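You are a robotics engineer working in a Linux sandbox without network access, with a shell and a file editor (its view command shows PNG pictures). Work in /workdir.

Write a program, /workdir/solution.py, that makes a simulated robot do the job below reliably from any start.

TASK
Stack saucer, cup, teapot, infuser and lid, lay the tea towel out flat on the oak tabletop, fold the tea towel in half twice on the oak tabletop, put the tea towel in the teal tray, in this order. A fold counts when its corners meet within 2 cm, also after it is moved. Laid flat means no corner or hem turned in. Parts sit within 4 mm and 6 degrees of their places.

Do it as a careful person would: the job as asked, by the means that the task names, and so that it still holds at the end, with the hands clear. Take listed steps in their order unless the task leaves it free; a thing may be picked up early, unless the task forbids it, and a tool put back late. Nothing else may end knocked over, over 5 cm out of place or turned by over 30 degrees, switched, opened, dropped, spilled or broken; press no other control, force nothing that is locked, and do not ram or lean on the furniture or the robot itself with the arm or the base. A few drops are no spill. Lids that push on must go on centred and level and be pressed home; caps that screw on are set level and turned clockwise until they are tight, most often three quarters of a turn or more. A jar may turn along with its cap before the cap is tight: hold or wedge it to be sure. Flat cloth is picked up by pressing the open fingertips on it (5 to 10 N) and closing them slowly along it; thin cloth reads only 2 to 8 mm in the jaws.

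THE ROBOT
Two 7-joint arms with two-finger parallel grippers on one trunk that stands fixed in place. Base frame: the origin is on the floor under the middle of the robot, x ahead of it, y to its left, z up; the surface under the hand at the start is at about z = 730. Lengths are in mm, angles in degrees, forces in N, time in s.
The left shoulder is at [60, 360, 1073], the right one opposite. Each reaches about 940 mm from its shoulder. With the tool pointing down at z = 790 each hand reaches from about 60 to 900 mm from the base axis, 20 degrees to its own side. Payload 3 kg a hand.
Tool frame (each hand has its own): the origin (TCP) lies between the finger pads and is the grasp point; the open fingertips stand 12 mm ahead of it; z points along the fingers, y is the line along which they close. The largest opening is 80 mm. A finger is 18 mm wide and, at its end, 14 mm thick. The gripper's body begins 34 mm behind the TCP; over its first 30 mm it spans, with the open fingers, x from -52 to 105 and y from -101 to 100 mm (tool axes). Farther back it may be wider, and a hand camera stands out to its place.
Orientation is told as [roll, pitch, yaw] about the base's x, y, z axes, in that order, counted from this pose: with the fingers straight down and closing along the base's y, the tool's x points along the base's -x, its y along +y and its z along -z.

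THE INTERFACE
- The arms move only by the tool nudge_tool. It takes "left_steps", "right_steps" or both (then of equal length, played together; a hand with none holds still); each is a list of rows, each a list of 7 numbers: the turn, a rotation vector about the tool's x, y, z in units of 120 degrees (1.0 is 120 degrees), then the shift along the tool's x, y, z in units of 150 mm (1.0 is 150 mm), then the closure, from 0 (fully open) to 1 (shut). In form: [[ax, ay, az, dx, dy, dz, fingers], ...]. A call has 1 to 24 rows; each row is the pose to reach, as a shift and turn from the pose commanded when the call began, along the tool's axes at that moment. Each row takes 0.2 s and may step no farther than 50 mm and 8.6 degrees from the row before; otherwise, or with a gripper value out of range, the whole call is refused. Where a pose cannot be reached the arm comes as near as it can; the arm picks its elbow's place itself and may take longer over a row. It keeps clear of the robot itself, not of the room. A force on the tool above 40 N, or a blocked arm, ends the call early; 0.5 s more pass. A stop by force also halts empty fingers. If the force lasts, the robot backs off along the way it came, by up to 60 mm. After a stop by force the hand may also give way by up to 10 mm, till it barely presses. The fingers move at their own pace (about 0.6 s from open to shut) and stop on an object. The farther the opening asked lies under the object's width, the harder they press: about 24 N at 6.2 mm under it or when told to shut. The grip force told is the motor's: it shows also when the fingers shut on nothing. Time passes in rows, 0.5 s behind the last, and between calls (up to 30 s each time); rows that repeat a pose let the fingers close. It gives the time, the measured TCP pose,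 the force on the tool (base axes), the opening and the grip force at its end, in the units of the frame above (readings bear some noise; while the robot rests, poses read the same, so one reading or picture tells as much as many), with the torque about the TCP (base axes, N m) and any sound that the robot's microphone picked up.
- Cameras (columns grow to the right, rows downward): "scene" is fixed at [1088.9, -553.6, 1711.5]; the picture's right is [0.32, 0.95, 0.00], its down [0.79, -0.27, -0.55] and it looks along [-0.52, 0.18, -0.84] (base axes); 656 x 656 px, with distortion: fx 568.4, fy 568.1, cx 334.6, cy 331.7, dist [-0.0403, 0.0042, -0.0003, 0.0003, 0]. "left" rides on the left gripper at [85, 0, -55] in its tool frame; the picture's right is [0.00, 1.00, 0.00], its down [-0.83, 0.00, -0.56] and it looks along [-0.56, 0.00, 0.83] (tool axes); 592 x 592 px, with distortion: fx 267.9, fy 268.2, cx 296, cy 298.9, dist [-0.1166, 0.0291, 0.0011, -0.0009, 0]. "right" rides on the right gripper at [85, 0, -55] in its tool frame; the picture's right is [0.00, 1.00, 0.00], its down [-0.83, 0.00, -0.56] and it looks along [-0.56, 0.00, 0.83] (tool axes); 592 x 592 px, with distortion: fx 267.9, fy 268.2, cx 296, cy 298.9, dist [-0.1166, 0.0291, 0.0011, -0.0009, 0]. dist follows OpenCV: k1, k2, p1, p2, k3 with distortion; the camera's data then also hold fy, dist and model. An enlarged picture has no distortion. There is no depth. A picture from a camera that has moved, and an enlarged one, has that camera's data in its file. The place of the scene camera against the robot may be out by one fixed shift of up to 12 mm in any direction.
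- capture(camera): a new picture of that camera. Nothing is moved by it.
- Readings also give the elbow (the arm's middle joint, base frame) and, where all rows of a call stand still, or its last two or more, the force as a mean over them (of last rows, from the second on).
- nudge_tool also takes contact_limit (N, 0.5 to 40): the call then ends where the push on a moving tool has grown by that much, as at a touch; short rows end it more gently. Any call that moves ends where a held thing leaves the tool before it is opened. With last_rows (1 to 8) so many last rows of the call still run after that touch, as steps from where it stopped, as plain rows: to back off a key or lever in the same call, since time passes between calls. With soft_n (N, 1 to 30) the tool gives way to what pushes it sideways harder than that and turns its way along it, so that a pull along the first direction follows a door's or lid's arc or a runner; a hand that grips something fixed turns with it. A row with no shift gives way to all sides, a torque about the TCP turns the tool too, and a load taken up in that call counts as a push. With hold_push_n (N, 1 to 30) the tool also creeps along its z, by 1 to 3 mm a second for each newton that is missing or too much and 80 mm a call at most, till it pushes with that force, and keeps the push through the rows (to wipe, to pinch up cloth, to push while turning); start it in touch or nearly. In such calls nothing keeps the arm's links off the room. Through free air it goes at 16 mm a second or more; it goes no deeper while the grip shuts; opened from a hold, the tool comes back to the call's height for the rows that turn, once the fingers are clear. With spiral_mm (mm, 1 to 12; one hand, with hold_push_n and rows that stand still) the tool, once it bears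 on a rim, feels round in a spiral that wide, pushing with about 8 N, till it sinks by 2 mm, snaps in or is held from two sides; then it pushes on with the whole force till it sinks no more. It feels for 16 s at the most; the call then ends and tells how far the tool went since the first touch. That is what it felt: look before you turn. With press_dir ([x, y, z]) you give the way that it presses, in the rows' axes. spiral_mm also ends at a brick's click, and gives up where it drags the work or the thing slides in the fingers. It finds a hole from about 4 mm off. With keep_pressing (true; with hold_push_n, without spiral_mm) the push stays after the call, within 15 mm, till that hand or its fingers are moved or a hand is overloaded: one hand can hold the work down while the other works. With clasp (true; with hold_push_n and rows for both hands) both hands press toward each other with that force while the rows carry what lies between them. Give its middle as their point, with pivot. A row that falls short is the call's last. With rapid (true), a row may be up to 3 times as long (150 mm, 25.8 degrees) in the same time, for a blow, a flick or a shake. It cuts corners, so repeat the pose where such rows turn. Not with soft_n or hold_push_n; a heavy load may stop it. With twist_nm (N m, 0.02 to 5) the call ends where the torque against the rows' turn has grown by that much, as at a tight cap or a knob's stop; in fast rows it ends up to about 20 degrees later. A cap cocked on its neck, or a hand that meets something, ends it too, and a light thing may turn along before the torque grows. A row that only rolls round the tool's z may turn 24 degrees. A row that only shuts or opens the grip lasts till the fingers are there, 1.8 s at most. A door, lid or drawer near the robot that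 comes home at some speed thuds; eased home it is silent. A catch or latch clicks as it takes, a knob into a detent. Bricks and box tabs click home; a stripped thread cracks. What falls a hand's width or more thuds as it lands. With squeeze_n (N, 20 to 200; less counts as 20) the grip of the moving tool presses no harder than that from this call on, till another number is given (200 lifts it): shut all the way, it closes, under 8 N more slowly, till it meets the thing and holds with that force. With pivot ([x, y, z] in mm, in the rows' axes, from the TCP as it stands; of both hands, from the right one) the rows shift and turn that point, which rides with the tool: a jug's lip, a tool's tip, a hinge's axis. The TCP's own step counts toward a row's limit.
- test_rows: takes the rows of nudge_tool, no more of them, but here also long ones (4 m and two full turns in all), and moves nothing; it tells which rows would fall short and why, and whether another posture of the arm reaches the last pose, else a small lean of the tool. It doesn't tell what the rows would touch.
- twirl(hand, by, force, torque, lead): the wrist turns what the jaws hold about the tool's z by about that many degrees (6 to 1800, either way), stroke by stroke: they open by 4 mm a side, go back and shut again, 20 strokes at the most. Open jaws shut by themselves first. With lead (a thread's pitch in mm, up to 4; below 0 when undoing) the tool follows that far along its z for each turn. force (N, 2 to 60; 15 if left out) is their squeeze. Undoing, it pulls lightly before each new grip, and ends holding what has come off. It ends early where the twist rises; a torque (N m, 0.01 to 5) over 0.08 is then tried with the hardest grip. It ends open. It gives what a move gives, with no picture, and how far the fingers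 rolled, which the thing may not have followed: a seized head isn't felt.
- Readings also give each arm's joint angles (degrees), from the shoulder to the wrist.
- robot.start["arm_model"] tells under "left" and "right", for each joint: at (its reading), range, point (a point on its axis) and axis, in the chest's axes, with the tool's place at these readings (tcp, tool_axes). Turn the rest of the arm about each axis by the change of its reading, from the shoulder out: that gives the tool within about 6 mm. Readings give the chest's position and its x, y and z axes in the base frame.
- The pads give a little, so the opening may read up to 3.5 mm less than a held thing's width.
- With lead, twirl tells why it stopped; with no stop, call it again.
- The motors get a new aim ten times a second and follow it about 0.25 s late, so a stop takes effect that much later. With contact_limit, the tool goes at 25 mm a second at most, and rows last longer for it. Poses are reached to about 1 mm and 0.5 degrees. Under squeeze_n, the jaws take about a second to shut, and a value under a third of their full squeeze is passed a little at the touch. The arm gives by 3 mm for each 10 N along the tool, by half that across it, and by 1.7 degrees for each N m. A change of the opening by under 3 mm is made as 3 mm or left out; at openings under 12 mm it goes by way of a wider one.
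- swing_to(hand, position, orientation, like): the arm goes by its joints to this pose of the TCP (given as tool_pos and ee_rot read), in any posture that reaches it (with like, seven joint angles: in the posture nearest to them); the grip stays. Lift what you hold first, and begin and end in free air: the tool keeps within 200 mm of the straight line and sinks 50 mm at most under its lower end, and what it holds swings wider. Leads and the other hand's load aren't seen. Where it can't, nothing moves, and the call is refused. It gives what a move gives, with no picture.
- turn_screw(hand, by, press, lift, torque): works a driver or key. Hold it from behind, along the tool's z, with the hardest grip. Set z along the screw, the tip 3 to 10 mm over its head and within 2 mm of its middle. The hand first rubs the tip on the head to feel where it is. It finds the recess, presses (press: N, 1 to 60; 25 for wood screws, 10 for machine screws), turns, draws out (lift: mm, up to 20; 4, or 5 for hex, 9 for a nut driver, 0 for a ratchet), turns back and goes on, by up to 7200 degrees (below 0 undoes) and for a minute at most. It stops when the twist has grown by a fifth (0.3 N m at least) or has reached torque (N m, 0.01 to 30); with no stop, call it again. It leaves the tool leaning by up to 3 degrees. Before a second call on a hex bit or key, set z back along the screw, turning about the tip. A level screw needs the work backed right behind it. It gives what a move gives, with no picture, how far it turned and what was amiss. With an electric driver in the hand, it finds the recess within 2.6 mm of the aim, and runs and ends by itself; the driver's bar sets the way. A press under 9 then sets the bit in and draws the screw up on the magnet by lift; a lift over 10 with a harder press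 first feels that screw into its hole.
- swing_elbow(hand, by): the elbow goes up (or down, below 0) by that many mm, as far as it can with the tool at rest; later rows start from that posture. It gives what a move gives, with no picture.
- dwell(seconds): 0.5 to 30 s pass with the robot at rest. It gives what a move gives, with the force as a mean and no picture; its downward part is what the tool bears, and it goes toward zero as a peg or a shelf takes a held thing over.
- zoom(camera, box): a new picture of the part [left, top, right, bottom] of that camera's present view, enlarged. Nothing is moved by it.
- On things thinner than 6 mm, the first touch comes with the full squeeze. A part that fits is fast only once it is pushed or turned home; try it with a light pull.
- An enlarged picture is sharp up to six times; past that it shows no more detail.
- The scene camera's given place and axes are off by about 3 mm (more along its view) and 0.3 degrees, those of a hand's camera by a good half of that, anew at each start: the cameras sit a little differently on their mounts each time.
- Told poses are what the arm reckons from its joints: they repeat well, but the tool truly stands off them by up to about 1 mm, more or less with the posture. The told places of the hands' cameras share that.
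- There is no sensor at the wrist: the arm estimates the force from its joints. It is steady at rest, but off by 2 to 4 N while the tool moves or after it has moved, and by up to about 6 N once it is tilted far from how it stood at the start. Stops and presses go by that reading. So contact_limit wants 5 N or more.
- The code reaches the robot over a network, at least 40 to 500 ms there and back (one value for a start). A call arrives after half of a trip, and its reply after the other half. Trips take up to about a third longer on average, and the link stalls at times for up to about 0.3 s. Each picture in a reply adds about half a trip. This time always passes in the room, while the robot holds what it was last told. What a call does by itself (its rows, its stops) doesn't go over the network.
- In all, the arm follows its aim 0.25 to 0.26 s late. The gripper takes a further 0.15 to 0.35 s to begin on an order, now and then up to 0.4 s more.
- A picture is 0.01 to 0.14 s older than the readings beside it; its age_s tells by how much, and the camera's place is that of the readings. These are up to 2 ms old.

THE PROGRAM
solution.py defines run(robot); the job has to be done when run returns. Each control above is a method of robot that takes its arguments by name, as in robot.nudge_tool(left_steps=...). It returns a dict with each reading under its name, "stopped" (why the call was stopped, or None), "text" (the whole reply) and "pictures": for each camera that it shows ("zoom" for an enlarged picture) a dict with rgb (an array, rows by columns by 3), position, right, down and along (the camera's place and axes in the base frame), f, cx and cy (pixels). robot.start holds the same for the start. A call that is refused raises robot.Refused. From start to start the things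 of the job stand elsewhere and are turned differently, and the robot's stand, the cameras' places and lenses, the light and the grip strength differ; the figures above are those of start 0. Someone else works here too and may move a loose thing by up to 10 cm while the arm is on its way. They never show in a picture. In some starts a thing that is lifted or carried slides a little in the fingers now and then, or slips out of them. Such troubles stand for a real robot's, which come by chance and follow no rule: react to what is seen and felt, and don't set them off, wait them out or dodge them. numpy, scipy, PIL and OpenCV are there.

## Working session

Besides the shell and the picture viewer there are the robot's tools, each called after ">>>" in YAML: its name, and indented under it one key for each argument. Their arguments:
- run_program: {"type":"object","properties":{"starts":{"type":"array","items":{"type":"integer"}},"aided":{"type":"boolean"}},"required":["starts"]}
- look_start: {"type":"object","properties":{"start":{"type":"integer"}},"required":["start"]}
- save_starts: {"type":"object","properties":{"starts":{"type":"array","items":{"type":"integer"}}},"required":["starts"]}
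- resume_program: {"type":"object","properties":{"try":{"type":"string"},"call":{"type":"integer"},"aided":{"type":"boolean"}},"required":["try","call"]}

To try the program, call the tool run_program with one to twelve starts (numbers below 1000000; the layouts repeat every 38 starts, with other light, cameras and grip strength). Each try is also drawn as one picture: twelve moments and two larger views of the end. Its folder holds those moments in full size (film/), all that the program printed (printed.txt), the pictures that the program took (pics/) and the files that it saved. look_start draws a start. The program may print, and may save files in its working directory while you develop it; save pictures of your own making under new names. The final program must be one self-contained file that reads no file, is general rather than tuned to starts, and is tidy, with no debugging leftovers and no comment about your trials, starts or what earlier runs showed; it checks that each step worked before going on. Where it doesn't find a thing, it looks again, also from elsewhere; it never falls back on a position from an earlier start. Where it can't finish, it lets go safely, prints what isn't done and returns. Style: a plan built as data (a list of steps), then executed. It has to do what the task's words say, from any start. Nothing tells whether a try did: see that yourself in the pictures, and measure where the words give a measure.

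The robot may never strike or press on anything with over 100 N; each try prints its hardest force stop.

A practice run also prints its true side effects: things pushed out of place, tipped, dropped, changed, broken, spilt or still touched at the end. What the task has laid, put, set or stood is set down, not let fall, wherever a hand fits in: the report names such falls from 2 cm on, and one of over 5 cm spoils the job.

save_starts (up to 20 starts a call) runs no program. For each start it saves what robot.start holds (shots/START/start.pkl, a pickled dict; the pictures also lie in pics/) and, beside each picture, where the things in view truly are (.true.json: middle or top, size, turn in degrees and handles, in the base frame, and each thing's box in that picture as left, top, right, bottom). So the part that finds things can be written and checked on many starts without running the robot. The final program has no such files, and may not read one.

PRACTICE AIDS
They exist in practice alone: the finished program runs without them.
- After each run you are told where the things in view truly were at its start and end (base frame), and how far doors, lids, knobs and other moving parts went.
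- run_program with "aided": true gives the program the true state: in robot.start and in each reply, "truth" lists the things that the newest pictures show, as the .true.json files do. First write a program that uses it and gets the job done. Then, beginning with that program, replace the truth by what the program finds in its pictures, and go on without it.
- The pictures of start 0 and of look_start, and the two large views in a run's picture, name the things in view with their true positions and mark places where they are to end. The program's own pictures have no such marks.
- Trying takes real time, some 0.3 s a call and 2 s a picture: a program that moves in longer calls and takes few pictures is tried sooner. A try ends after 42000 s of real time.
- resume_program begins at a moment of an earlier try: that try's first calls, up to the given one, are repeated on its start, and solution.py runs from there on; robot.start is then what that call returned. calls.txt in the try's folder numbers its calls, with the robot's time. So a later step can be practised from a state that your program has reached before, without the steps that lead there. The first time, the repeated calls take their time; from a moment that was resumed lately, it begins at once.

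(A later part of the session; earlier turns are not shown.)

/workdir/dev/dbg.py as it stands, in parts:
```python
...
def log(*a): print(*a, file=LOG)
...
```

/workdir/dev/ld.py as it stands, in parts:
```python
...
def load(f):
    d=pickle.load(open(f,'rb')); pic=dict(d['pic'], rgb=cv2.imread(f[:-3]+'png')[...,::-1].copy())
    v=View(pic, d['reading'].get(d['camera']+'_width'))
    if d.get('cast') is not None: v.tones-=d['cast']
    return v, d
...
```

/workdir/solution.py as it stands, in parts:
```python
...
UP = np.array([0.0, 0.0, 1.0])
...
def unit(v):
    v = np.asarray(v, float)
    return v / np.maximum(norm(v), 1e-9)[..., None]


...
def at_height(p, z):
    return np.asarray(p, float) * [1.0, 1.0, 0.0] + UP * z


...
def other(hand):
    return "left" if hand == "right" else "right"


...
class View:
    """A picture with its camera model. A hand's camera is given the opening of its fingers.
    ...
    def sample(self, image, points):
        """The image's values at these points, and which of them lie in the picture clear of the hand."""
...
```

```bash
cd /workdir; sed -n 72,130p dev/cloth.py; cat /tmp/ld.py /tmp/hg.py; ls runs | tail -30; ls /tmp/*.py /tmp/*.pkl
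```

```text
            half, sides, slopes = np.abs(local).max(0), np.zeros((2, 2)), []
            for axis, sign in product((0, 1), (-1, 1)):
                on = (local[:, axis] * sign > half[axis] / 2) & (np.abs(local[:, 1 - axis]) < 0.7 * half[1 - axis])
                along, out = local[on, 1 - axis], local[on, axis]
                if on.sum() < 10:
                    return frame, 2 * half
                sides[axis, (sign + 1) // 2] = np.median(out)
                slopes.append((np.polyfit(along, out, 1)[0] * (1 if axis else -1), half[1 - axis] ** 2))
            slope = np.average(np.array(slopes)[:, 0], weights=np.array(slopes)[:, 1])
            frame = Frame(frame.at(*sides.mean(1)), frame.angle + np.degrees(np.arctan(slope)))
        return frame, sides[:, 1] - sides[:, 0]

    def edges_across(self, frame, u, band=25.0):
        """Where the rim lies on both sides of a frame's u axis, near this place along it."""
        local = frame.local(self.rim)
        near = local[np.abs(local[:, 0] - u) < band, 1]
        if not (np.any(near < 0) and np.any(near > 0)):
            raise Failed("the towel has lost its shape")
        return np.array([np.median(near[near < 0]), np.median(near[near > 0])])

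    def dents(self, frame, size):
        """How far the rim stays from each corner of a rectangle, and its deepest dent anywhere."""
        corners = frame.at(size[0] / 2 * np.array([-1, -1, 1, 1]), size[1] / 2 * np.array([-1, 1, -1, 1]), 2.0)
        return norm(self.rim - corners[:, None]).min(1), -frame.outside(size / 2, self.rim).min()


def see_towel(job, closely=False):
    """The outline of the towel on the table. Closely takes two looks from right above it."""
    views = []
    for place in (job.towel, job.table.at(-120.0, -150.0), job.table.at(-120.0, 120.0), job.table.at(100.0, 0.0)):
        if closely and not views:
            hand = job.hover(place, 360.0)
            views.append(job.capture(hand))
            job.turn_half_round(hand)
            views.append(job.capture(hand))
        else:
            views.append(job.look(place, 430.0))
        try:
            outline = Outline(views, job.table)
        except Failed:
            continue
        job.towel = outline.middle
        note('towel', outline)
        if outline.sure.mean() > 0.97 or len(views) > 3:
            return outline
    raise Lost("the towel was not found")


def covered_share(job, points):
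    """The share of these points that the scene camera shows as towel, of those that the arms don't hide."""
    view = job.capture("scene")
    cover, seen = view.sample(yellowness(view), points)
    for hand in HANDS:
        offsets = posed_balls(hand, *job.rig.aim[hand]) - points[:, None]
        seen &= np.all(norm(np.cross(offsets, unit(view.origin - points)[:, None])) > BALLS + 25.0, -1)
    return np.mean(cover[seen] > 0.5) if seen.mean() > 0.3 else 1.0


def lower_tips(view, guess):
import sys,pickle,numpy as np,cv2,re,glob
G={'__name__':'sol'}; exec(compile(open('/workdir/solution.py').read(),'solution.py','exec'),G); globals().update(G)
ims=[]; key=sys.argv[2]; cols=int(sys.argv[3])
for d in sorted(glob.glob('/workdir/runs/%s*'%sys.argv[1])):
    L=open(d+'/log.txt').read().split('\n'); cap=None; s=int(d.split('start')[1]); c,a,_,_=POSES[s%38]; T=Frame((*c,0),a)
    for i,l in enumerate(L):
        m=re.match(r'#(\d+) capture',l)
        if m: cap=int(m.group(1))
        if l.startswith('   > '+key):
            k=pickle.load(open(d+'/shots/%03d.pkl'%cap,'rb')); v=View(dict(k['pic'],rgb=cv2.imread(d+'/shots/%03d.png'%cap)))
            P=T.at(*np.meshgrid(np.arange(200,-320,-1.7),np.arange(230,-290,-1.7),indexing='ij'),2.)
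            im=v.sample(v.rgb,P)[0].copy()
            if 'tea towel' in k['truth']:
              C=T.local(np.array(k['truth']['tea towel']['own_corners'],float))
              for j,q in enumerate(C): cv2.circle(im,(int((230-q[1])/1.7),int((200-q[0])/1.7)),4,(0,0,255) if abs(q[2])<30 else (255,0,0),1)
            cv2.putText(im,'%d #%d'%(s,cap),(3,14),0,0.5,(0,255,0),1); ims.append(im)
while len(ims)%cols: ims.append(0*ims[0])
cv2.imwrite('/workdir/view/a.png',np.vstack([np.hstack(ims[i:i+cols]) for i in range(0,len(ims),cols)]))
import sys,pickle,numpy as np,cv2,re,glob
G={'__name__':'sol'}; exec(compile(open('/workdir/solution.py').read(),'solution.py','exec'),G); globals().update(G)
rows=[]
for d in sorted(glob.glob('/workdir/runs/06[23]*')):
    L=open(d+'/log.txt').read().split('\n'); caps=[]
    for l in L:
        m=re.match(r'#(\d+) capture',l)
        if m: caps.append(int(m.group(1)))
        if l.startswith('   > lowest'):
            k=pickle.load(open(d+'/shots/%03d.pkl'%caps[-1],'rb')); C=np.array(k['truth']['tea towel']['own_corners'],float); h=other(k['camera'])
            p=np.array(k['reading'][h+'_tool_pos']); a=np.argmin(norm(C-p))
            if norm(C[a]-p)>32: continue
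            b,c,dd=a^1,(a+2)%4,3-a; yaw=k['reading'][h+'_ee_rot'][2]
            R=Frame((*p[:2],0),yaw).local(C); R[:,2]=C[:,2]-p[2]
            rows.append((d,caps[-3:],a,R[b],R[dd],R[c]))
pickle.dump(rows,open('/tmp/hangs.pkl','wb'))
print(len(rows))
for r in rows[::2]: print(r[0][-12:],r[2],*['%s r%3d a%4d z%4d'%(n,norm(x[:2]),heading(x),x[2]) for n,x in zip('BDC',r[3:])],sep='  ')
056_start3
057_start3
058_start3
059_start3
060_start3
061_start3
062_start456
062_start457
062_start458
062_start459
062_start460
062_start463
062_start465
062_start466
062_start468
062_start471
062_start482
062_start488
063_start494
063_start495
063_start497
063_start499
063_start504
063_start507
063_start510
063_start514
063_start517
063_start521
063_start522
063_start528
/tmp/D.pkl
/tmp/cr.py
/tmp/hangs.pkl
/tmp/hg.py
/tmp/ld.py
/tmp/lt.py
/tmp/lt2.py
/tmp/pj.py
/tmp/sc.py
/tmp/sol_bak.py
/tmp/t.py
/tmp/t1.py
/tmp/tz.py
```

```bash
cd /workdir; which gcc g++ cc clang tcc; python -c "import numba" ; python -c "import mujoco"; cat > /tmp/hv.py <<'E'
import sys,pickle,numpy as np,cv2
G={'__name__':'sol'}; exec(compile(open('/workdir/solution.py').read(),'solution.py','exec'),G); globals().update(G)
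rows=pickle.load(open('/tmp/hangs.pkl','rb')); ims=[]
sel=rows[int(sys.argv[1]):int(sys.argv[2]):int(sys.argv[3])]
for d,caps,a,B,D,C in sel:
    for cap in (caps[0],caps[2]):
        k=pickle.load(open(d+'/shots/%03d.pkl'%cap,'rb')); v=View(dict(k['pic'],rgb=cv2.imread(d+'/shots/%03d.png'%cap)))
        Cs=np.array(k['truth']['tea towel']['own_corners'],float); top=np.array(k['reading'][other(k['camera'])+'_tool_pos'])
        across=np.cross(unit(at_height(top-v.origin,0.)),UP)
        P=top+np.arange(-120,120,1.3)[:,None]*across+np.arange(10,-490,-1.3)[:,None,None]*UP
        im=v.sample(v.rgb,P)[0].copy(); n=np.cross(across,UP)
        for j,col in ((a^1,(0,0,255)),(3-a,(255,0,0))):
            r=Cs[j]-v.origin; q=v.origin+r*np.dot(top-v.origin,n)/np.dot(r,n)-top
            cv2.circle(im,(int((q@across+120)/1.3),int((10-q[2])/1.3)),7,col,1)
        ims.append(im)
cols=8
while len(ims)%cols: ims.append(0*ims[0])
cv2.imwrite('/workdir/view/a.png',np.vstack([np.hstack(ims[i:i+cols]) for i in range(0,len(ims),cols)]))
E
python /tmp/hv.py 0 72 6
```

```text
which: no gcc in (/usr/local/sbin:/usr/local/bin:/usr/sbin:/usr/bin:/sbin:/bin)
which: no g++ in (/usr/local/sbin:/usr/local/bin:/usr/sbin:/usr/bin:/sbin:/bin)
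which: no cc in (/usr/local/sbin:/usr/local/bin:/usr/sbin:/usr/bin:/sbin:/bin)
which: no clang in (/usr/local/sbin:/usr/local/bin:/usr/sbin:/usr/bin:/sbin:/bin)
which: no tcc in (/usr/local/sbin:/usr/local/bin:/usr/sbin:/usr/bin:/sbin:/bin)
Traceback (most recent call last):
  File "<string>", line 1, in <module>
    import numba
ModuleNotFoundError: No module named 'numba'
```

View /workdir/view/a.png

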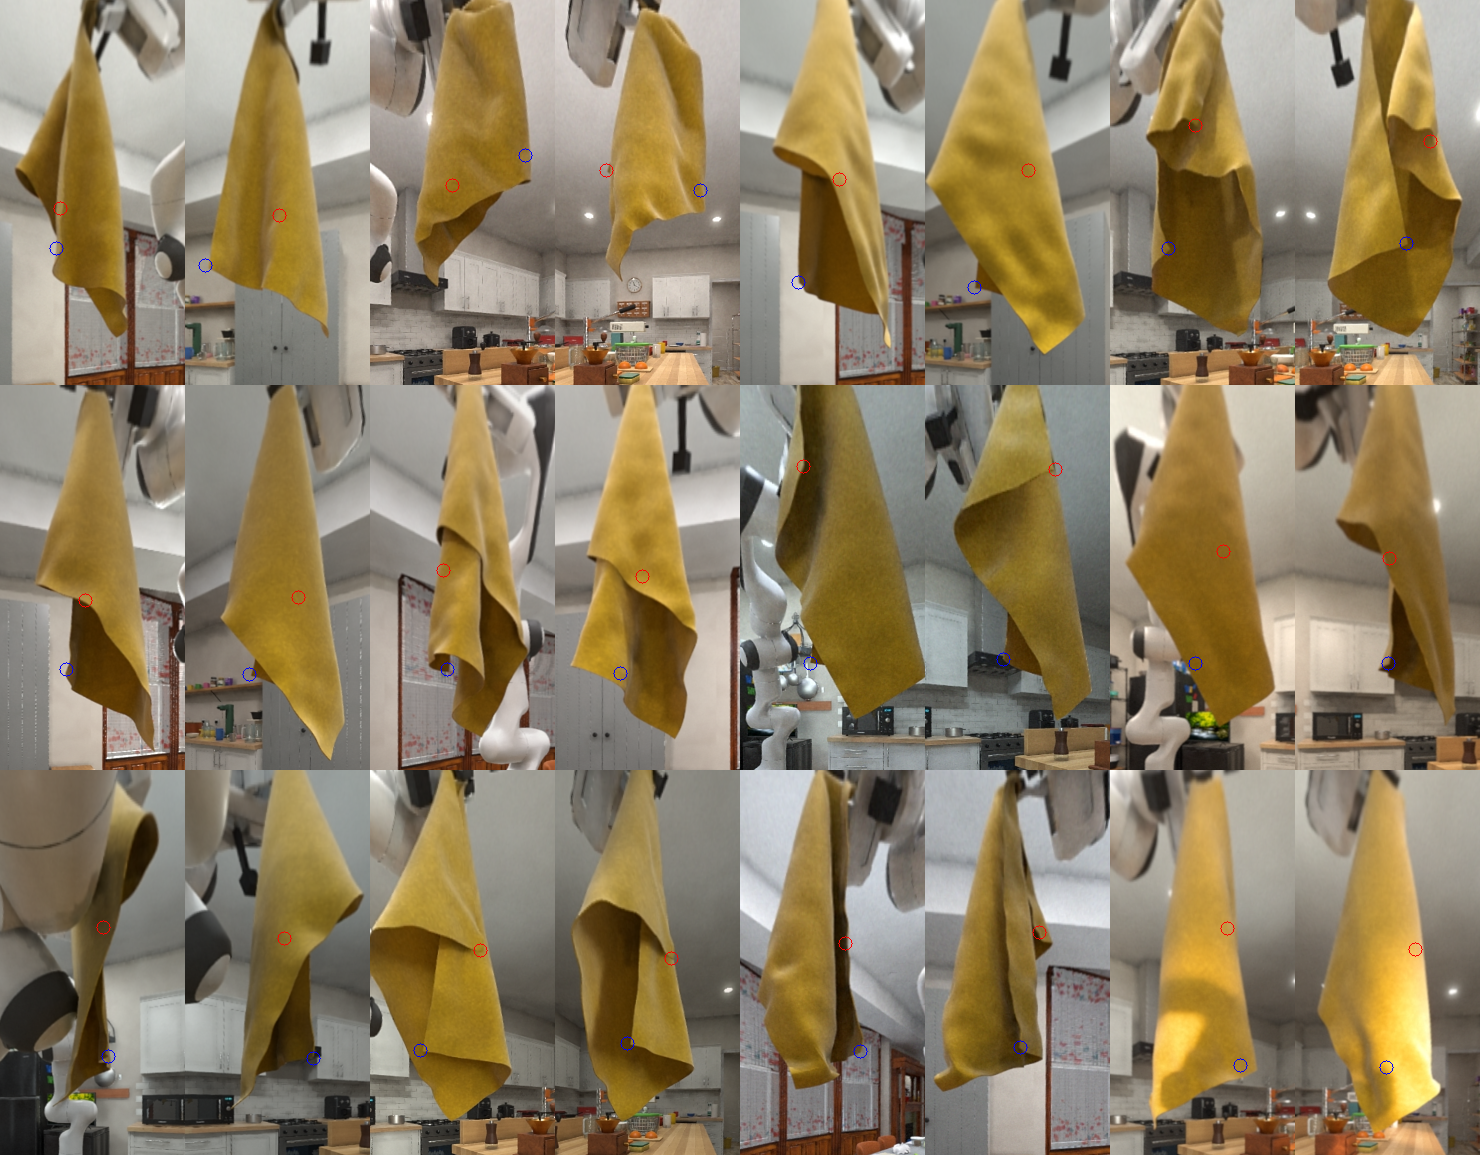

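```bash
cd /workdir; python -c "import mujoco; print(mujoco.__version__)"; for d in runs/063* runs/062*; do echo "== $d"; grep -E "^   > (tips|edge|share|flat|stretch|FAILED|laid|crown )" $d/log.txt | awk '/edge|share|flat  *\[|flat \[/' | cut -c1-190; done
```

```text
3.10.0
== runs/063_start494
   > edge l:c1@24 r:c0@29 sides[270,313,94,335]
   > share 0.73 TRUE[[-328,-170,12],[-300,75,56],[-93,10,1],[21,-128,1]] 0.68
   > flat [-86.1, -49.5, 0.0] 8.17 [391.3, 238.9] [8.5, 2.0, 3.6, 56.7] 40.96 TRUE[[-263,-188,1],[-298,80,-1],[9,2,1],[130,-141,1]] 0.87
== runs/063_start495
   > edge l:c3@21 r:c2@20 sides[243,343,267,365]
   > share 0.89 TRUE[[33,71,1],[20,-200,1],[-328,-175,22],[-326,92,48]] 0.9
   > flat [-82.4, -47.2, 0.0] -0.08 [397.6, 273.2] [5.7, 1.0, 4.8, 4.8] 3.57 TRUE[[113,91,1],[115,-182,1],[-278,-181,1],[-281,89,1]] 1.0
== runs/063_start497
   > edge l:c0@22 r:c1@20 sides[245,373,271,346]
   > share 0.93 TRUE[[-337,78,27],[-315,-161,59],[37,-158,1],[19,119,1]] 0.9
   > flat [-82.6, -44.6, 0.0] 2.53 [399.9, 273.6] [2.5, 13.6, 5.7, 3.0] 9.94 TRUE[[-282,73,1],[-275,-189,1],[118,-176,1],[110,101,1]] 1.0
   > edge l:c3@39 r:c2@28 sides[260,335,274,319]
   > share 0.89 TRUE[[1,88,1],[7,-180,1],[-317,-178,12],[-311,98,6]] 0.85
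   > flat [-84.5, -45.0, 0.0] 0.87 [400.2, 274.5] [4.8, 2.4, 2.8, 11.5] 8.07 TRUE[[108,88,1],[116,-180,1],[-279,-182,1],[-286,91,1]] 0.99
== runs/063_start499
== runs/063_start504
   > edge l:c1@24 r:c2@156 sides[236,293,140,241]
   > share 0.50 TRUE[[-171,97,2],[-320,68,60],[-254,-181,1],[-65,-140,1]] 0.54
== runs/063_start507
   > edge l:c1@18 r:c0@27 sides[272,295,110,322]
   > share 0.41 TRUE[[-332,-171,17],[-318,88,58],[-94,-48,2],[-24,-75,1]] 0.48
   > edge l:c3@16 r:c2@31 sides[260,314,223,360]
   > share 0.81 TRUE[[9,84,1],[18,-186,1],[-335,-140,16],[-317,64,55]] 0.76
   > flat [-80.9, -51.5, 0.0] -1.16 [396.6, 237.5] [5.6, 5.0, 6.0, 15.7] 12.27 TRUE[[91,93,3],[110,-177,1],[-284,-163,1],[-278,45,3]] 0.88
== runs/063_start510
== runs/063_start514
== runs/063_start517
   > edge l:c1@18 r:c0@29 sides[250,370,150,317]
   > share 0.78 TRUE[[-324,-167,10],[-320,78,50],[11,-83,3],[24,-188,1]] 0.68
   > flat [-82.0, -71.3, 0.0] -0.65 [399.1, 210.0] [2.4, 12.9, 13.5, 12.7] 11.74 TRUE[[-280,-175,1],[-217,68,1],[95,-58,3],[114,-164,1]] 0.77
   > edge l:c2@18 r:c3@37 sides[255,377,260,311]
   > share 0.93 TRUE[[23,-215,16],[42,51,1],[-321,85,46],[-325,-170,1]] 0.89
   > flat [-82.6, -62.6, 0.0] -0.35 [402.6, 276.3] [5.6, 3.8, 4.9, 5.8] 4.79 TRUE[[116,-200,1],[111,77,1],[-285,77,1],[-282,-196,1]] 1.0
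== runs/063_start521
== runs/063_start522
== runs/063_start528
   > edge l:c3@23 r:c2@21 sides[265,335,253,349]
   > share 0.98 TRUE[[37,92,10],[29,-182,1],[-319,-161,9],[-323,87,52]] 0.87
   > flat [-82.3, -46.2, 0.0] -0.58 [399.7, 274.8] [7.9, 7.4, 7.5, 2.8] 5.55 TRUE[[112,89,11],[115,-184,1],[-278,-176,1],[-281,92,1]] 1.0
== runs/062_start456
   > edge l:c1@19 r:c0@31 sides[240,344,75,333]
== runs/062_start457
   > edge l:c1@15 r:c0@20 sides[269,347,269,345]
   > flat [-81.0, -44.4, 0.0] -0.27 [397.9, 273.0] [2.9, 1.1, 1.7, 4.6] 3.80 TRUE[[-281,-179,1],[-282,94,1],[114,93,3],[115,-183,3]] 0.99
== runs/062_start458
   > edge l:c0@20 r:c1@22 sides[269,367,266,344]
   > flat [-86.8, -27.7, 0.0] -0.20 [394.4, 270.3] [1.5, 2.9, 2.8, 7.2] 5.12 TRUE[[-282,105,1],[-287,-164,1],[109,-170,1],[110,105,3]] 1.0
   > FAILED fold the tea towel in half again the towel's edges do not meet 686.60
== runs/062_start459
== runs/062_start460
   > edge l:c1@21 r:c0@31 sides[263,358,258,322]
   > flat [-82.3, -21.4, 0.0] -1.12 [397.2, 270.6] [4.8, 2.1, 13.2, 9.4] 9.31 TRUE[[-281,-151,1],[-279,121,1],[113,111,1],[110,-150,1]] 0.99
   > edge l:c1@34 r:c0@34 sides[207,327,264,322]
   > edge l:c0@17 r:c1@30 sides[265,321,155,236]
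== runs/062_start463
   > edge l:c0@19 r:c1@21 sides[264,361,254,347]
   > flat [-85.8, -25.7, 0.0] -0.36 [400.6, 274.8] [1.4, 6.3, 5.9, 2.2] 4.91 TRUE[[-281,110,1],[-287,-159,2],[107,-165,1],[115,112,2]] 0.99
   > edge l:c2@20 r:c3@23 sides[253,343,277,379]
   > flat [-81.2, -35.7, 0.0] -0.74 [399.3, 274.7] [1.9, 2.3, 6.6, 5.3] 4.11 TRUE[[112,-171,1],[115,103,1],[-277,103,1],[-283,-169,1]] 1.0
== runs/062_start465
   > edge l:c1@24 r:c0@29 sides[263,384,269,326]
   > flat [-82.5, -46.9, 0.0] 1.47 [399.2, 272.8] [2.2, 2.4, 3.4, 5.5] 4.98 TRUE[[-280,-187,1],[-290,85,1],[108,97,1],[116,-180,1]] 1.0
   > edge l:c1@22 r:c0@23 sides[264,317,200,259]
== runs/062_start466
== runs/062_start468
== runs/062_start471
   > edge l:c0@139 r:c3@31 sides[190,234,260,275]
   > flat [-20.8, -32.2, 0.0] -11.02 [273.5, 265.9] [1.3, 41.2, 6.7, 6.0] 36.64 TRUE[[-100,-21,1],[98,50,1],[81,-188,1],[-187,-135,1]] 0.66
   > edge l:c2@24 r:c3@19 sides[210,344,243,386]
   > flat [-80.9, -2.7, 0.0] 1.18 [397.8, 222.6] [9.8, 8.0, 8.8, 3.4] 6.88 TRUE[[111,-50,3],[116,110,1],[-280,98,1],[-281,-97,8]] 0.82
== runs/062_start482
   > edge l:c1@32 r:c0@23 sides[257,326,137,290]
   > flat [-87.1, -31.0, 0.0] -32.10 [343.8, 216.9] [11.0, 36.5, 56.2, 25.7] 40.41 TRUE[[-312,-26,-2],[-213,126,1],[156,-15,2],[-48,-116,1]] 0.71
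== runs/062_start488
   > edge l:c3@20 r:c2@29 sides[248,330,268,311]
   > flat [-61.8, -43.7, 0.0] 3.61 [358.8, 271.6] [1.4, 1.8, 8.2, 1.7] 6.07 TRUE[[109,108,1],[122,-165,1],[-206,-185,1],[-221,86,1]] 0.91
   > edge l:c0@33 r:c1@47 sides[211,307,242,325]
```

```bash
cd /workdir; cat > /tmp/ed.py <<'E'
import re,glob,numpy as np,ast
for d in sorted(glob.glob('/workdir/runs/06[23]*')):
    L=open(d+'/log.txt').read().split('\n'); last=[]; st=None; how=''
    for i,l in enumerate(L):
        if l.startswith('   > reach'):
            hs=re.findall(r'\((l|r) \[',l); how='both' if len(hs)==2 else 'keeper '+('R' if hs==['l'] else 'L'); rl=l
        if l.startswith('   > stretch'): st=l
        if l.startswith('   > edge'):
            C=np.array(ast.literal_eval(re.search(r'TRUE(\[\[.*\]\])',st)[1])); a,b=[int(x) for x in re.findall(r':c(\d)@',l)]
            if a^1!=b: continue
            m=(C[a]+C[b])/2; f=lambda j:(C[j]-m).astype(int).tolist()
            print(d[-12:],'%-9s'%how,l[10:27],'underL',f(3-a),'underR',f(3-b),'far',l.split('sides')[1])
E
python /tmp/ed.py
```

```text
062_start456 keeper L  l:c1@19 r:c0@31 s underL [-2, -18, -299] underR [-21, -73, -347] far [240,344,75,333]
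062_start457 keeper L  l:c1@15 r:c0@20 s underL [-28, 127, -338] underR [18, -137, -353] far [269,347,269,345]
062_start458 keeper R  l:c0@20 r:c1@22 s underL [19, 142, -350] underR [48, -124, -357] far [269,367,266,344]
062_start460 keeper L  l:c1@21 r:c0@31 s underL [18, 147, -341] underR [-8, -110, -337] far [263,358,258,322]
062_start460 both      l:c1@34 r:c0@34 s underL [34, 188, -311] underR [-7, -72, -324] far [207,327,264,322]
062_start460 keeper L  l:c0@17 r:c1@30 s underL [37, 58, -207] underR [-4, -36, -323] far [265,321,155,236]
062_start463 keeper R  l:c0@19 r:c1@21 s underL [6, 168, -348] underR [0, -86, -357] far [264,361,254,347]
062_start463 keeper R  l:c2@20 r:c3@23 s underL [5, 168, -349] underR [-9, -83, -368] far [253,343,277,379]
062_start465 keeper L  l:c1@24 r:c0@29 s underL [11, 122, -358] underR [23, -146, -350] far [263,384,269,326]
062_start465 keeper L  l:c1@22 r:c0@23 s underL [-24, -167, -88] underR [74, -155, -263] far [264,317,200,259]
062_start471 keeper R  l:c2@24 r:c3@19 s underL [-3, 133, -361] underR [101, -51, -351] far [210,344,243,386]
062_start482 keeper R  l:c1@32 r:c0@23 s underL [12, 47, -338] underR [-53, -25, -242] far [257,326,137,290]
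062_start488 keeper L  l:c3@20 r:c2@29 s underL [67, 157, -287] underR [-10, -72, -342] far [248,330,268,311]
062_start488 both      l:c0@33 r:c1@47 s underL [-45, 129, -313] underR [-43, -112, -311] far [211,307,242,325]
063_start494 keeper L  l:c1@24 r:c0@29 s underL [9, 8, -265] underR [6, -42, -345] far [270,313,94,335]
063_start495 keeper L  l:c3@21 r:c2@20 s underL [-6, 102, -354] underR [11, -140, -352] far [243,343,267,365]
063_start497 keeper R  l:c0@22 r:c1@20 s underL [13, 138, -361] underR [48, -130, -354] far [245,373,271,346]
063_start497 both      l:c3@39 r:c2@28 s underL [-6, 126, -324] underR [-13, -134, -330] far [260,335,274,319]
063_start507 keeper L  l:c1@18 r:c0@27 s underL [4, -45, -214] underR [7, -12, -319] far [272,295,110,322]
063_start507 keeper L  l:c3@16 r:c2@31 s underL [18, 121, -336] underR [25, -139, -335] far [260,314,223,360]
063_start517 keeper L  l:c1@18 r:c0@29 s underL [89, -9, -314] underR [11, -136, -336] far [250,370,150,317]
063_start517 keeper L  l:c2@18 r:c3@37 s underL [-15, 64, -351] underR [5, -189, -326] far [255,377,260,311]
063_start528 keeper L  l:c3@23 r:c2@21 s underL [13, 126, -333] underR [42, -136, -349] far [265,335,253,349]
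```

```bash
cd /workdir; python /tmp/ld.py 06[23]_ tips 8; python -c "
import cv2; im=cv2.imread('view/a.png'); print(im.shape); cv2.imwrite('view/a.png',cv2.resize(im,None,fx=0.75,fy=0.75,interpolation=cv2.INTER_AREA))"
```

```text
(2142, 2448, 3)
```

View /workdir/view/a.png

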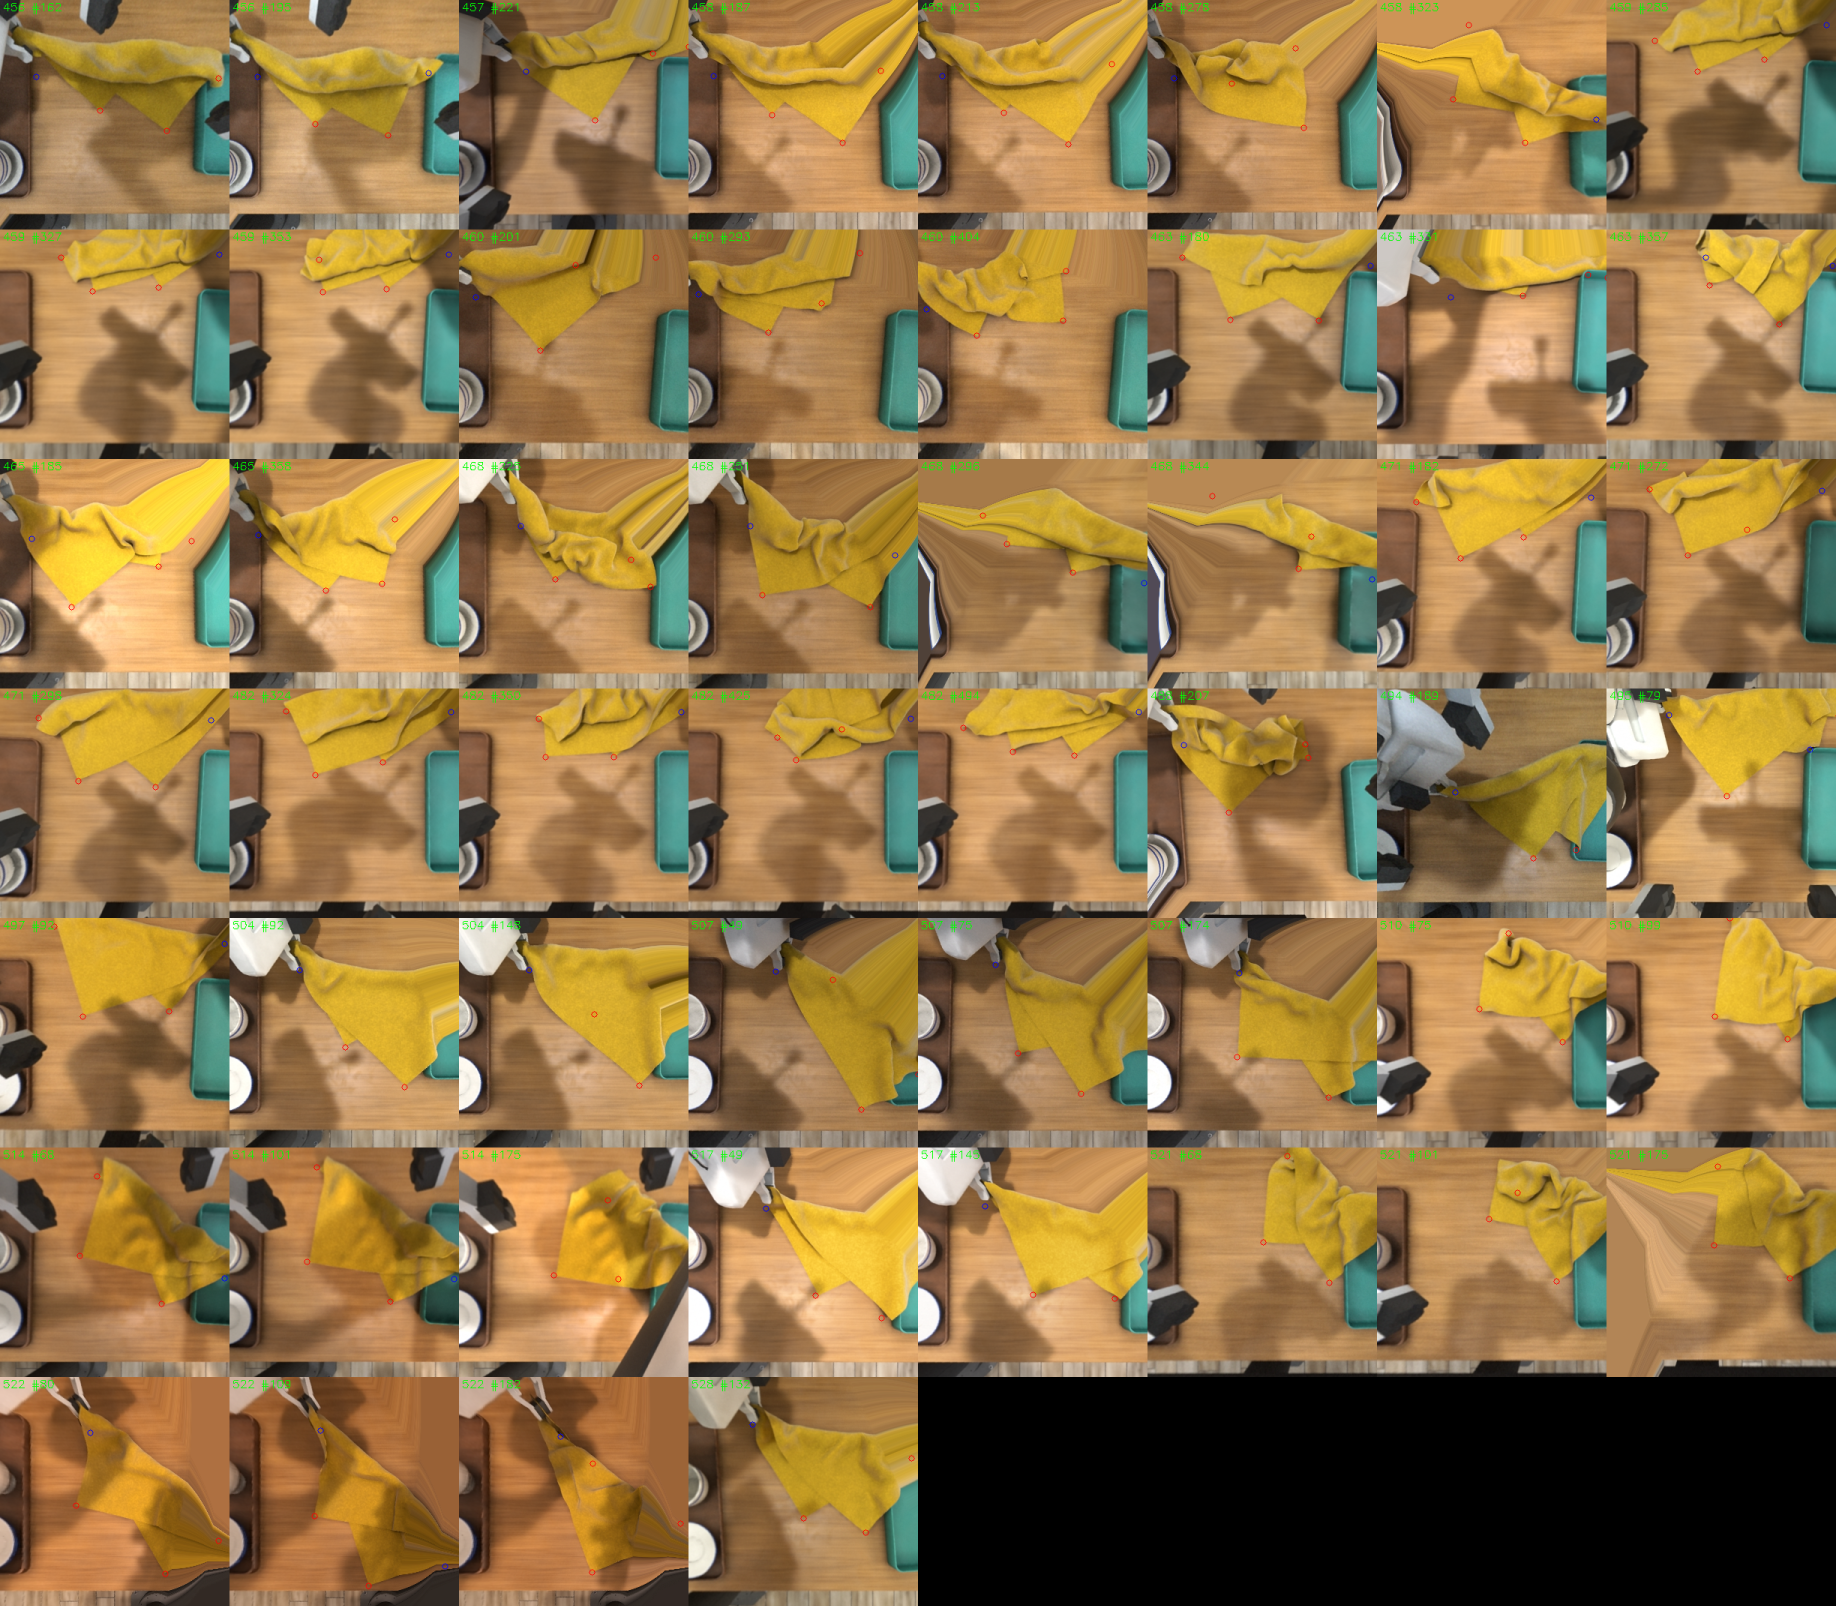

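```bash
cd /workdir; for d in runs/06[23]*; do echo -n "${d: -3}: "; grep -E "^   > (air|edge|tips)" $d/log.txt | awk '{ if ($2=="air") printf "[w%s %s %s] ", $4,$5,$6; else if ($2=="edge") printf "EDGE%s ", $5; else printf "tips " }'; echo; done | cut -c1-420
```

```text
456: [w2.10 l:c1@19 r:c3@29] tips [w2.10 l:c1@19 r:c3@19] tips EDGEsides[240,344,75,333] 
457: [w2.10 l:c1@37 r:c3@23] [w1.90 l:c1@16 r:c3@22] tips EDGEsides[269,347,269,345] [w2.70 l:c2@128 r:c3@100] [w0.00 l:c1@800 r:c1@407] 
458: [w2.00 l:c3@25 r:c1@43] [w2.00 l:c3@25 r:c1@19] tips [w2.00 l:c3@25 r:c1@24] tips [w2.00 l:c3@17 r:c1@24] [w2.00 l:c3@27 r:c1@23] tips [w2.00 l:c3@27 r:c1@23] tips EDGEsides[269,367,266,344] 
459: [w1.90 l:c1@43 r:c3@18] [w1.90 l:c1@21 r:c3@18] tips [w0.00 l:c1@34 r:c3@18] [w1.90 l:c1@25 r:c3@18] tips [w1.90 l:c1@22 r:c3@18] tips 
460: [w2.10 l:c1@23 r:c3@35] tips EDGEsides[263,358,258,322] EDGEsides[207,327,264,322] [w1.80 l:c0@27 r:c2@33] tips EDGEsides[265,321,155,236] [w1.80 l:c3@33 r:c1@8] [w2.40 l:c3@33 r:c1@8] tips 
463: [w1.80 l:c3@25 r:c1@33] [w2.10 l:c3@28 r:c1@21] tips EDGEsides[264,361,254,347] [w1.80 l:c1@18 r:c3@31] tips [w2.10 l:c1@18 r:c3@24] tips EDGEsides[253,343,277,379] 
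465: [w1.70 l:c1@54 r:c3@27] [w1.40 l:c1@24 r:c3@25] tips EDGEsides[263,384,269,326] [w2.00 l:c1@23 r:c3@104] [w2.00 l:c1@23 r:c3@28] tips EDGEsides[264,317,200,259] 
466: 
468: [w1.80 l:c3@22 r:c1@31] [w1.80 l:c3@22 r:c1@21] tips [w1.80 l:c3@21 r:c1@21] tips [w1.80 l:c3@13 r:c1@26] tips [w2.80 l:c2@36 r:c0@18] tips 
471: [w2.00 l:c1@52 r:c3@24] [w1.70 l:c1@18 r:c3@26] tips EDGEsides[190,234,260,275] [w1.70 l:c1@84 r:c3@20] [w2.00 l:c1@23 r:c3@16] tips [w2.00 l:c1@27 r:c3@16] tips EDGEsides[210,344,243,386] 
482: [w2.00 l:c3@10 r:c1@23] [w1.20 l:c3@27 r:c1@24] tips [w2.70 l:c3@15 r:c1@24] tips [w2.70 l:c3@104 r:c1@25] [w2.00 l:c3@23 r:c1@24] tips [w2.70 l:c2@108 r:c0@23] [w2.30 l:c2@21 r:c0@23] tips EDGEsides[257,326,137,290] 
488: [w2.00 l:c3@23 r:c1@7] [w2.00 l:c3@23 r:c1@30] tips EDGEsides[248,330,268,311] EDGEsides[211,307,242,325] 
494: [w1.90 l:c1@20 r:c3@32] [w1.90 l:c1@20 r:c3@25] [w1.90 l:c1@20 r:c3@25] [w1.90 l:c1@21 r:c3@23] [w2.10 l:c1@20 r:c3@23] [w1.90 l:c1@24 r:c3@23] [w1.90 l:c1@23 r:c3@28] [w1.90 l:c1@25 r:c3@28] tips EDGEsides[270,313,94,335] 
495: [w2.00 l:c3@22 r:c1@48] [w2.00 l:c3@21 r:c1@26] tips EDGEsides[243,343,267,365] 
497: [w1.90 l:c3@20 r:c1@59] [w0.00 l:c3@19 r:c1@22] [w1.90 l:c3@19 r:c1@20] tips EDGEsides[245,373,271,346] EDGEsides[260,335,274,319] 
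499: [w1.90 l:c3@24 r:c1@51] [w2.10 l:c3@24 r:c1@23] [w2.50 l:c3@5 r:c1@21] [w0.00 l:c3@6 r:c1@24] [w1.50 l:c3@5 r:c1@38] [w0.00 l:c3@7 r:c1@151] [w2.10 l:c3@7 r:c1@35] [w1.70 l:c3@17 r:c1@28] [w1.90 l:c3@21 r:c1@25] [w1.70 l:c3@27 r:c1@19] 
504: [w1.90 l:c1@53 r:c3@24] [w0.00 l:c1@25 r:c3@22] [w1.90 l:c1@25 r:c3@22] tips EDGEsides[236,293,140,241] [w0.00 l:c1@23 r:c3@34] [w1.90 l:c1@20 r:c3@20] tips 
507: [w1.90 l:c1@20 r:c3@47] tips [w1.90 l:c1@20 r:c3@30] tips EDGEsides[272,295,110,322] [w0.00 l:c1@19 r:c3@39] [w0.00 l:c1@19 r:c3@64] [w2.80 l:c3@15 r:c1@27] tips EDGEsides[260,314,223,360] 
510: [w2.00 l:c1@56 r:c3@20] [w2.70 l:c1@16 r:c3@21] tips [w1.80 l:c1@26 r:c3@21] tips 
514: [w2.00 l:c3@23 r:c1@35] [w2.00 l:c3@25 r:c1@24] tips [w2.00 l:c3@19 r:c1@40] tips [w2.00 l:c3@24 r:c1@27] [w2.00 l:c3@24 r:c1@21] tips 
517: [w1.90 l:c1@18 r:c3@24] tips EDGEsides[250,370,150,317] [w1.90 l:c2@49 r:c0@19] [w1.90 l:c2@17 r:c0@19] tips EDGEsides[255,377,260,311] 
521: [w1.80 l:c1@73 r:c3@21] [w2.80 l:c1@8 r:c3@21] tips [w1.80 l:c1@24 r:c3@20] tips [w1.80 l:c3@47 r:c1@34] [w1.80 l:c3@21 r:c1@33] tips 
522: [w2.10 l:c3@28 r:c1@43] [w2.10 l:c3@41 r:c1@22] tips [w1.80 l:c3@42 r:c1@22] tips [w10.50 l:c3@22 r:c1@78] [w2.10 l:c3@13 r:c1@25] tips 
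528: [w0.00 l:c3@28 r:c1@61] [w0.00 l:c3@25 r:c1@48] [w1.90 l:c3@24 r:c1@25] [w1.90 l:c3@24 r:c1@25] tips EDGEsides[265,335,253,349] 
```

```bash
cd /workdir; awk '/^#/{ if (match($0,/ t=[0-9.]+/)) t=substr($0,RSTART+3,RLENGTH-3); if (match($0,/real=[0-9]+/)) r+=substr($0,RSTART+5,RLENGTH-5)} /^   >/{printf "%6.1f %5d %s\n", t, r, substr($0,6,170)}' runs/063_start495/log.txt | grep -v -E " (look|convey|gathered)"
```

```text
   0.0     0 STEP survey 0.00
  22.9    78 STEP lay the tea towel out flat 22.90
  28.6    92 TRUE[[-96,8,1],[-112,-71,10],[-100,-33,60],[51,101,1]] 0.27 outline(26% sure 1.00)
  35.9   110 reach 0 29.97 ((r [-101.3, -63.0] 51.72 0.08))
  59.4   441 pinch ((5.50 25.40)) TRUE[[-92,-2,1],[-129,-61,2],[-103,-31,48],[51,101,1]] 0.26
  59.4   441 station right 0 29.09 [-160.0, -100.0, 390.0]
  78.3   831 lowest [553.4, -17.0, 1256.1] LOW3[614,-111,1278] next+55 True length 349.03
  86.8   978 lowest [613.7, -115.9, 1276.5] LOW3[614,-111,1279] next+54 True length 308.62
  93.8  1101 air 0.00 2.00 l:c3@22 r:c1@48 sides[65,216,130,284] 
  98.1  1199 level l:c3@21 r:c1@53 sides[77,270,118,219]
  98.1  1199 choose hand the towel over 3.10 276.37 ((l [-182.0, 57.0, 630.0] -69) (r [-97.0, -177.0, 630.0] 109))
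 103.2  1285 station left 0 4.92 [-120.0, -20.0, 345.0]
 114.6  1471 lowest [594.7, -152.0, 1098.5] LOW1[595,-154,1098] next+79 True length 439.05
 121.3  1570 air 0.00 2.00 l:c3@21 r:c1@26 sides[118,240,203,350] 
 125.9  1651 level l:c3@22 r:c1@27 sides[254,364,227,386]
 125.9  1651 crown cost 16.50 (left right)
 125.9  1651 choose hang the towel by its  28.44 25.89 ((l [140.0, 65.0, 62.0] -90) (r [139.0, -384.0, 62.0] 90))
 132.8  1745 stretch 472.20 TRUE[[-158,-243,128],[-129,-388,311],[-150,-56,120],[-114,98,297]] 0.26
 132.8  1745 crown l:c3@22 r:c1@27 sides[235,383,237,383]
 145.9  1964 tips [-25.0, -68.0, 0.0] (([75.0, -244.0] 122) ([143.0, -290.0] 121) ([174.0, 12.0] 133) ([180.0, 55.0] 137) ([168.0, 111.0] 84) ([-42.0, -34.0] 93)) TRUE[[60,-224,38],[1
 145.9  1964 reach 0 30.03 ((r [-15.5, -50.2] 57.41 0.08))
 163.2  2153 pinch ((2.30 41.30)) TRUE[[60,-224,38],[138,-290,1],[-36,-50,1],[138,95,59]] 0.52
 163.2  2153 choose spread the towel 5.24 37.14 ((l [-318.0, 73.0, 40.0] -68) (r [-318.0, -161.0, 40.0] 109))
 170.2  2238 stretch 243.60 TRUE[[71,66,62],[89,-177,64],[79,-170,407],[76,97,426]] 0.08
 170.2  2238 edge l:c3@21 r:c2@20 sides[243,343,267,365]
 176.7  2339 share 0.89 TRUE[[33,71,1],[20,-200,1],[-328,-175,22],[-326,92,48]] 0.9
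 189.1  2416 TRUE[[29,72,1],[19,-199,1],[-294,-181,-80],[-296,87,-74]] 0.82 outline(81% sure 1.00)
 189.1  2416 laid outline(81% sure 1.00) TRUE[[29,72,1],[19,-199,1],[-294,-181,-80],[-296,87,-74]] 0.82
 189.1  2416 draw -2.67 [4.7, -62.8, 0.0] [98.0, -44.0, 0.0]
 189.1  2416 reach 0 14.51 ((r [4.7, -62.8] -182.67 10.00))
 208.8  2553 TRUE[[113,91,1],[115,-182,1],[-278,-181,1],[-281,89,1]] 1.0 outline(103% sure 1.00)
 208.8  2553 flat [-82.4, -47.2, 0.0] -0.08 [397.6, 273.2] [5.7, 1.0, 4.8, 4.8] 3.57 TRUE[[113,91,1],[115,-182,1],[-278,-181,1],[-281,89,1]] 1.0
 208.8  2553 STEP fold the tea towel in half 208.80
 208.8  2553 ends ([-82.3, -162.8, 0.0] [-83.2, 68.4, 0.0]) TRUE[[113,91,1],[115,-182,1],[-278,-181,1],[-281,89,1]] 1.0
 208.8  2553 reach 0 16.79 ((l [-83.2, 68.4] -89.77 0.08) (r [-82.3, -162.8] -269.77 0.08))
 237.3  2871 pinch ((3.10 0.60) (3.10 1.30)) TRUE[[97,91,1],[97,-183,1],[-259,-184,1],[-263,90,1]] 0.91
 237.3  2871 choose lay the fold down 58.27 12.63 ((l [-305.0, 55.0, 35.0] -89) (r [-305.0, -175.0, 35.0] 90))
 240.5  2920 MISS hang [[5,-133,32],[-6,134,31],[-4,135,32],[6,-136,33]] f1 [3,2] max 272 top 230 w [3.1, 3.1] t 240.5
 243.7  2974 MISS brush [[-2,-136,1],[-4,137,1],[3,135,1],[4,-137,1]] f1 [6,7] max 274 top 183 w [3.1, 3.1] t 243.7
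 247.4  3041 MISS down [[-2,-136,2],[-2,137,2],[2,136,1],[3,-137,1]] f1 [5,4] max 274 top 28 w [3.1, 3.1] t 247.4
 265.1  3139 TRUE[[-80,77,2],[-80,-196,2],[-84,-195,1],[-85,78,1]] 0.5 outline(52% sure 1.00)
 265.1  3139 fold [-178.1, -59.3, 2.0] [-177.1, -59.3, 0.0] -180.13 [199.6, 276.0] [5.0, 5.7, 1.3, 1.3] 3.53 1.01 TRUE[[-80,77,2],[-80,-196,2],[-84,-195,1],[-85,78,1]] 0.5
 265.1  3142 MISS fold [[-2,-136,2],[-2,137,2],[2,136,1],[3,-137,1]] f1 [5,4] max 274 top 15 w [] t 265.1
 265.1  3142 STEP fold the tea towel in half again 265.10
 265.1  3142 within 40.03 40.03
 265.1  3142 ends ([-98.3, -58.5, 0.0] [-255.9, -60.0, 0.0]) TRUE[[-80,77,2],[-80,-196,2],[-84,-195,1],[-85,78,1]] 0.5
 265.1  3142 reach 0 38.91 ((l [-98.3, -58.5] -179.49 10.00) (r [-255.9, -60.0] 0.51 10.00))
 289.9  3407 pinch ((3.90 42.50) (4.30 34.70)) TRUE[[-77,57,2],[-77,-176,2],[-80,-174,1],[-81,59,1]] 0.44
 289.9  3418 MISS pinch2 [[-2,-116,2],[-2,117,2],[1,116,1],[2,-117,1]] f1 [5,4] max 235 top 22 w [3.9, 4.3] t 289.9
 289.9  3418 choose lay the fold down 70.39 17.65 ((l [-285.0, 20.0, 35.0] -89) (r [-285.0, -140.0, 35.0] 90))
 293.9  3476 MISS hang [[-2,-10,22],[-1,12,24],[2,7,19],[1,-9,18]] f1 [5,8] max 22 top 158 w [3.9, 4.3] t 293.9
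 299.0  3547 MISS brush [[11,-3,1],[-6,-3,3],[-4,2,2],[-2,3,1]] f1 [14,5] max 17 top 111 w [3.5, 4.3] t 299.0
 301.6  3587 MISS down [[11,-3,1],[-5,-2,3],[-4,2,2],[-2,3,1]] f1 [13,5] max 16 top 32 w [3.5, 4.7] t 301.6
 320.3  3664 TRUE[[-140,43,1],[-124,42,3],[-126,38,2],[-129,37,1]] 0.25 outline(27% sure 1.00)
 320.3  3664 fold [-190.1, -56.7, 2.0] [-189.5, -56.6, 0.0] -179.28 [142.3, 201.5] [7.3, 2.9, 1.2, 2.2] 4.83 1.03 TRUE[[-140,43,1],[-124,42,3],[-126,38,2],[-129,37,1]] 0.25
 320.3  3667 MISS fold [[10,-3,1],[-6,-2,3],[-4,2,2],[-1,3,1]] f1 [13,5] max 16 top 19 w [] t 320.3
 331.1  3686 study TRUE[[-140,43,1],[-124,42,3],[-126,38,2],[-129,37,1]] 0.25
 331.1  3686 STEP put the tea towel in the teal tray 331.10
 335.7  3695 tray seen frame[641.9, -353.1] -1.7 frame[640.5, -351.2] -1.6
 335.7  3695 reach 0 0.81 ((r [-189.5, -56.6] -269.28 0.08))
 357.3  3830 TRUE[[-159,-15,1],[-156,0,3],[-153,-2,2],[-152,-4,1]] 0.26 outline(27% sure 1.00)
 357.3  3833 MISS slid [[10,-4,1],[-5,-1,3],[-3,2,2],[-1,3,1]] f1 [13,4] max 15 top 23 w [] t 357.3
 357.3  3833 reach 0 8.00 ((r [-68.4, -124.8] -3.94 0.08))
 380.6  4022 pinch ((6.60 9.80)) TRUE[[-161,-25,1],[-156,-15,4],[-154,-11,2],[-154,-13,1]] 0.24
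 380.6  4028 MISS scoop [[9,-4,1],[-1,0,4],[-5,2,2],[-3,2,1]] f1 [14,5] max 15 top 37 w [6.6] t 380.6
 383.9  4060 MISS rim [[4,-4,4],[-1,2,13],[-3,1,2],[-1,0,1]] f1 [7,11] max 12 top 132 w [5.9] t 383.9
 387.3  4101 MISS in [[4,-5,5],[5,2,10],[-6,2,6],[-4,1,5]] f1 [9,12] max 11 top 42 w [5.9] t 387.3
 394.3  4146 TRUE[[-175,-260,5],[-168,-263,10],[-168,-252,6],[-169,-254,5]] 0.26 outline(27% sure 1.00)
 394.3  4146 tray [-109.0, -91.0, 2.0] [102.6, 58.2, 2.0] TRUE[[-175,-260,5],[-168,-263,10],[-168,-252,6],[-169,-254,5]] 0.26
 394.3  4149 MISS tray [[3,-5,5],[6,2,10],[-5,2,6],[-3,1,5]] f1 [8,12] max 11 top 35 w [] t 394.3
 398.6  4156 study TRUE[[-175,-260,5],[-168,-263,10],[-168,-252,6],[-169,-254,5]] 0.26
```

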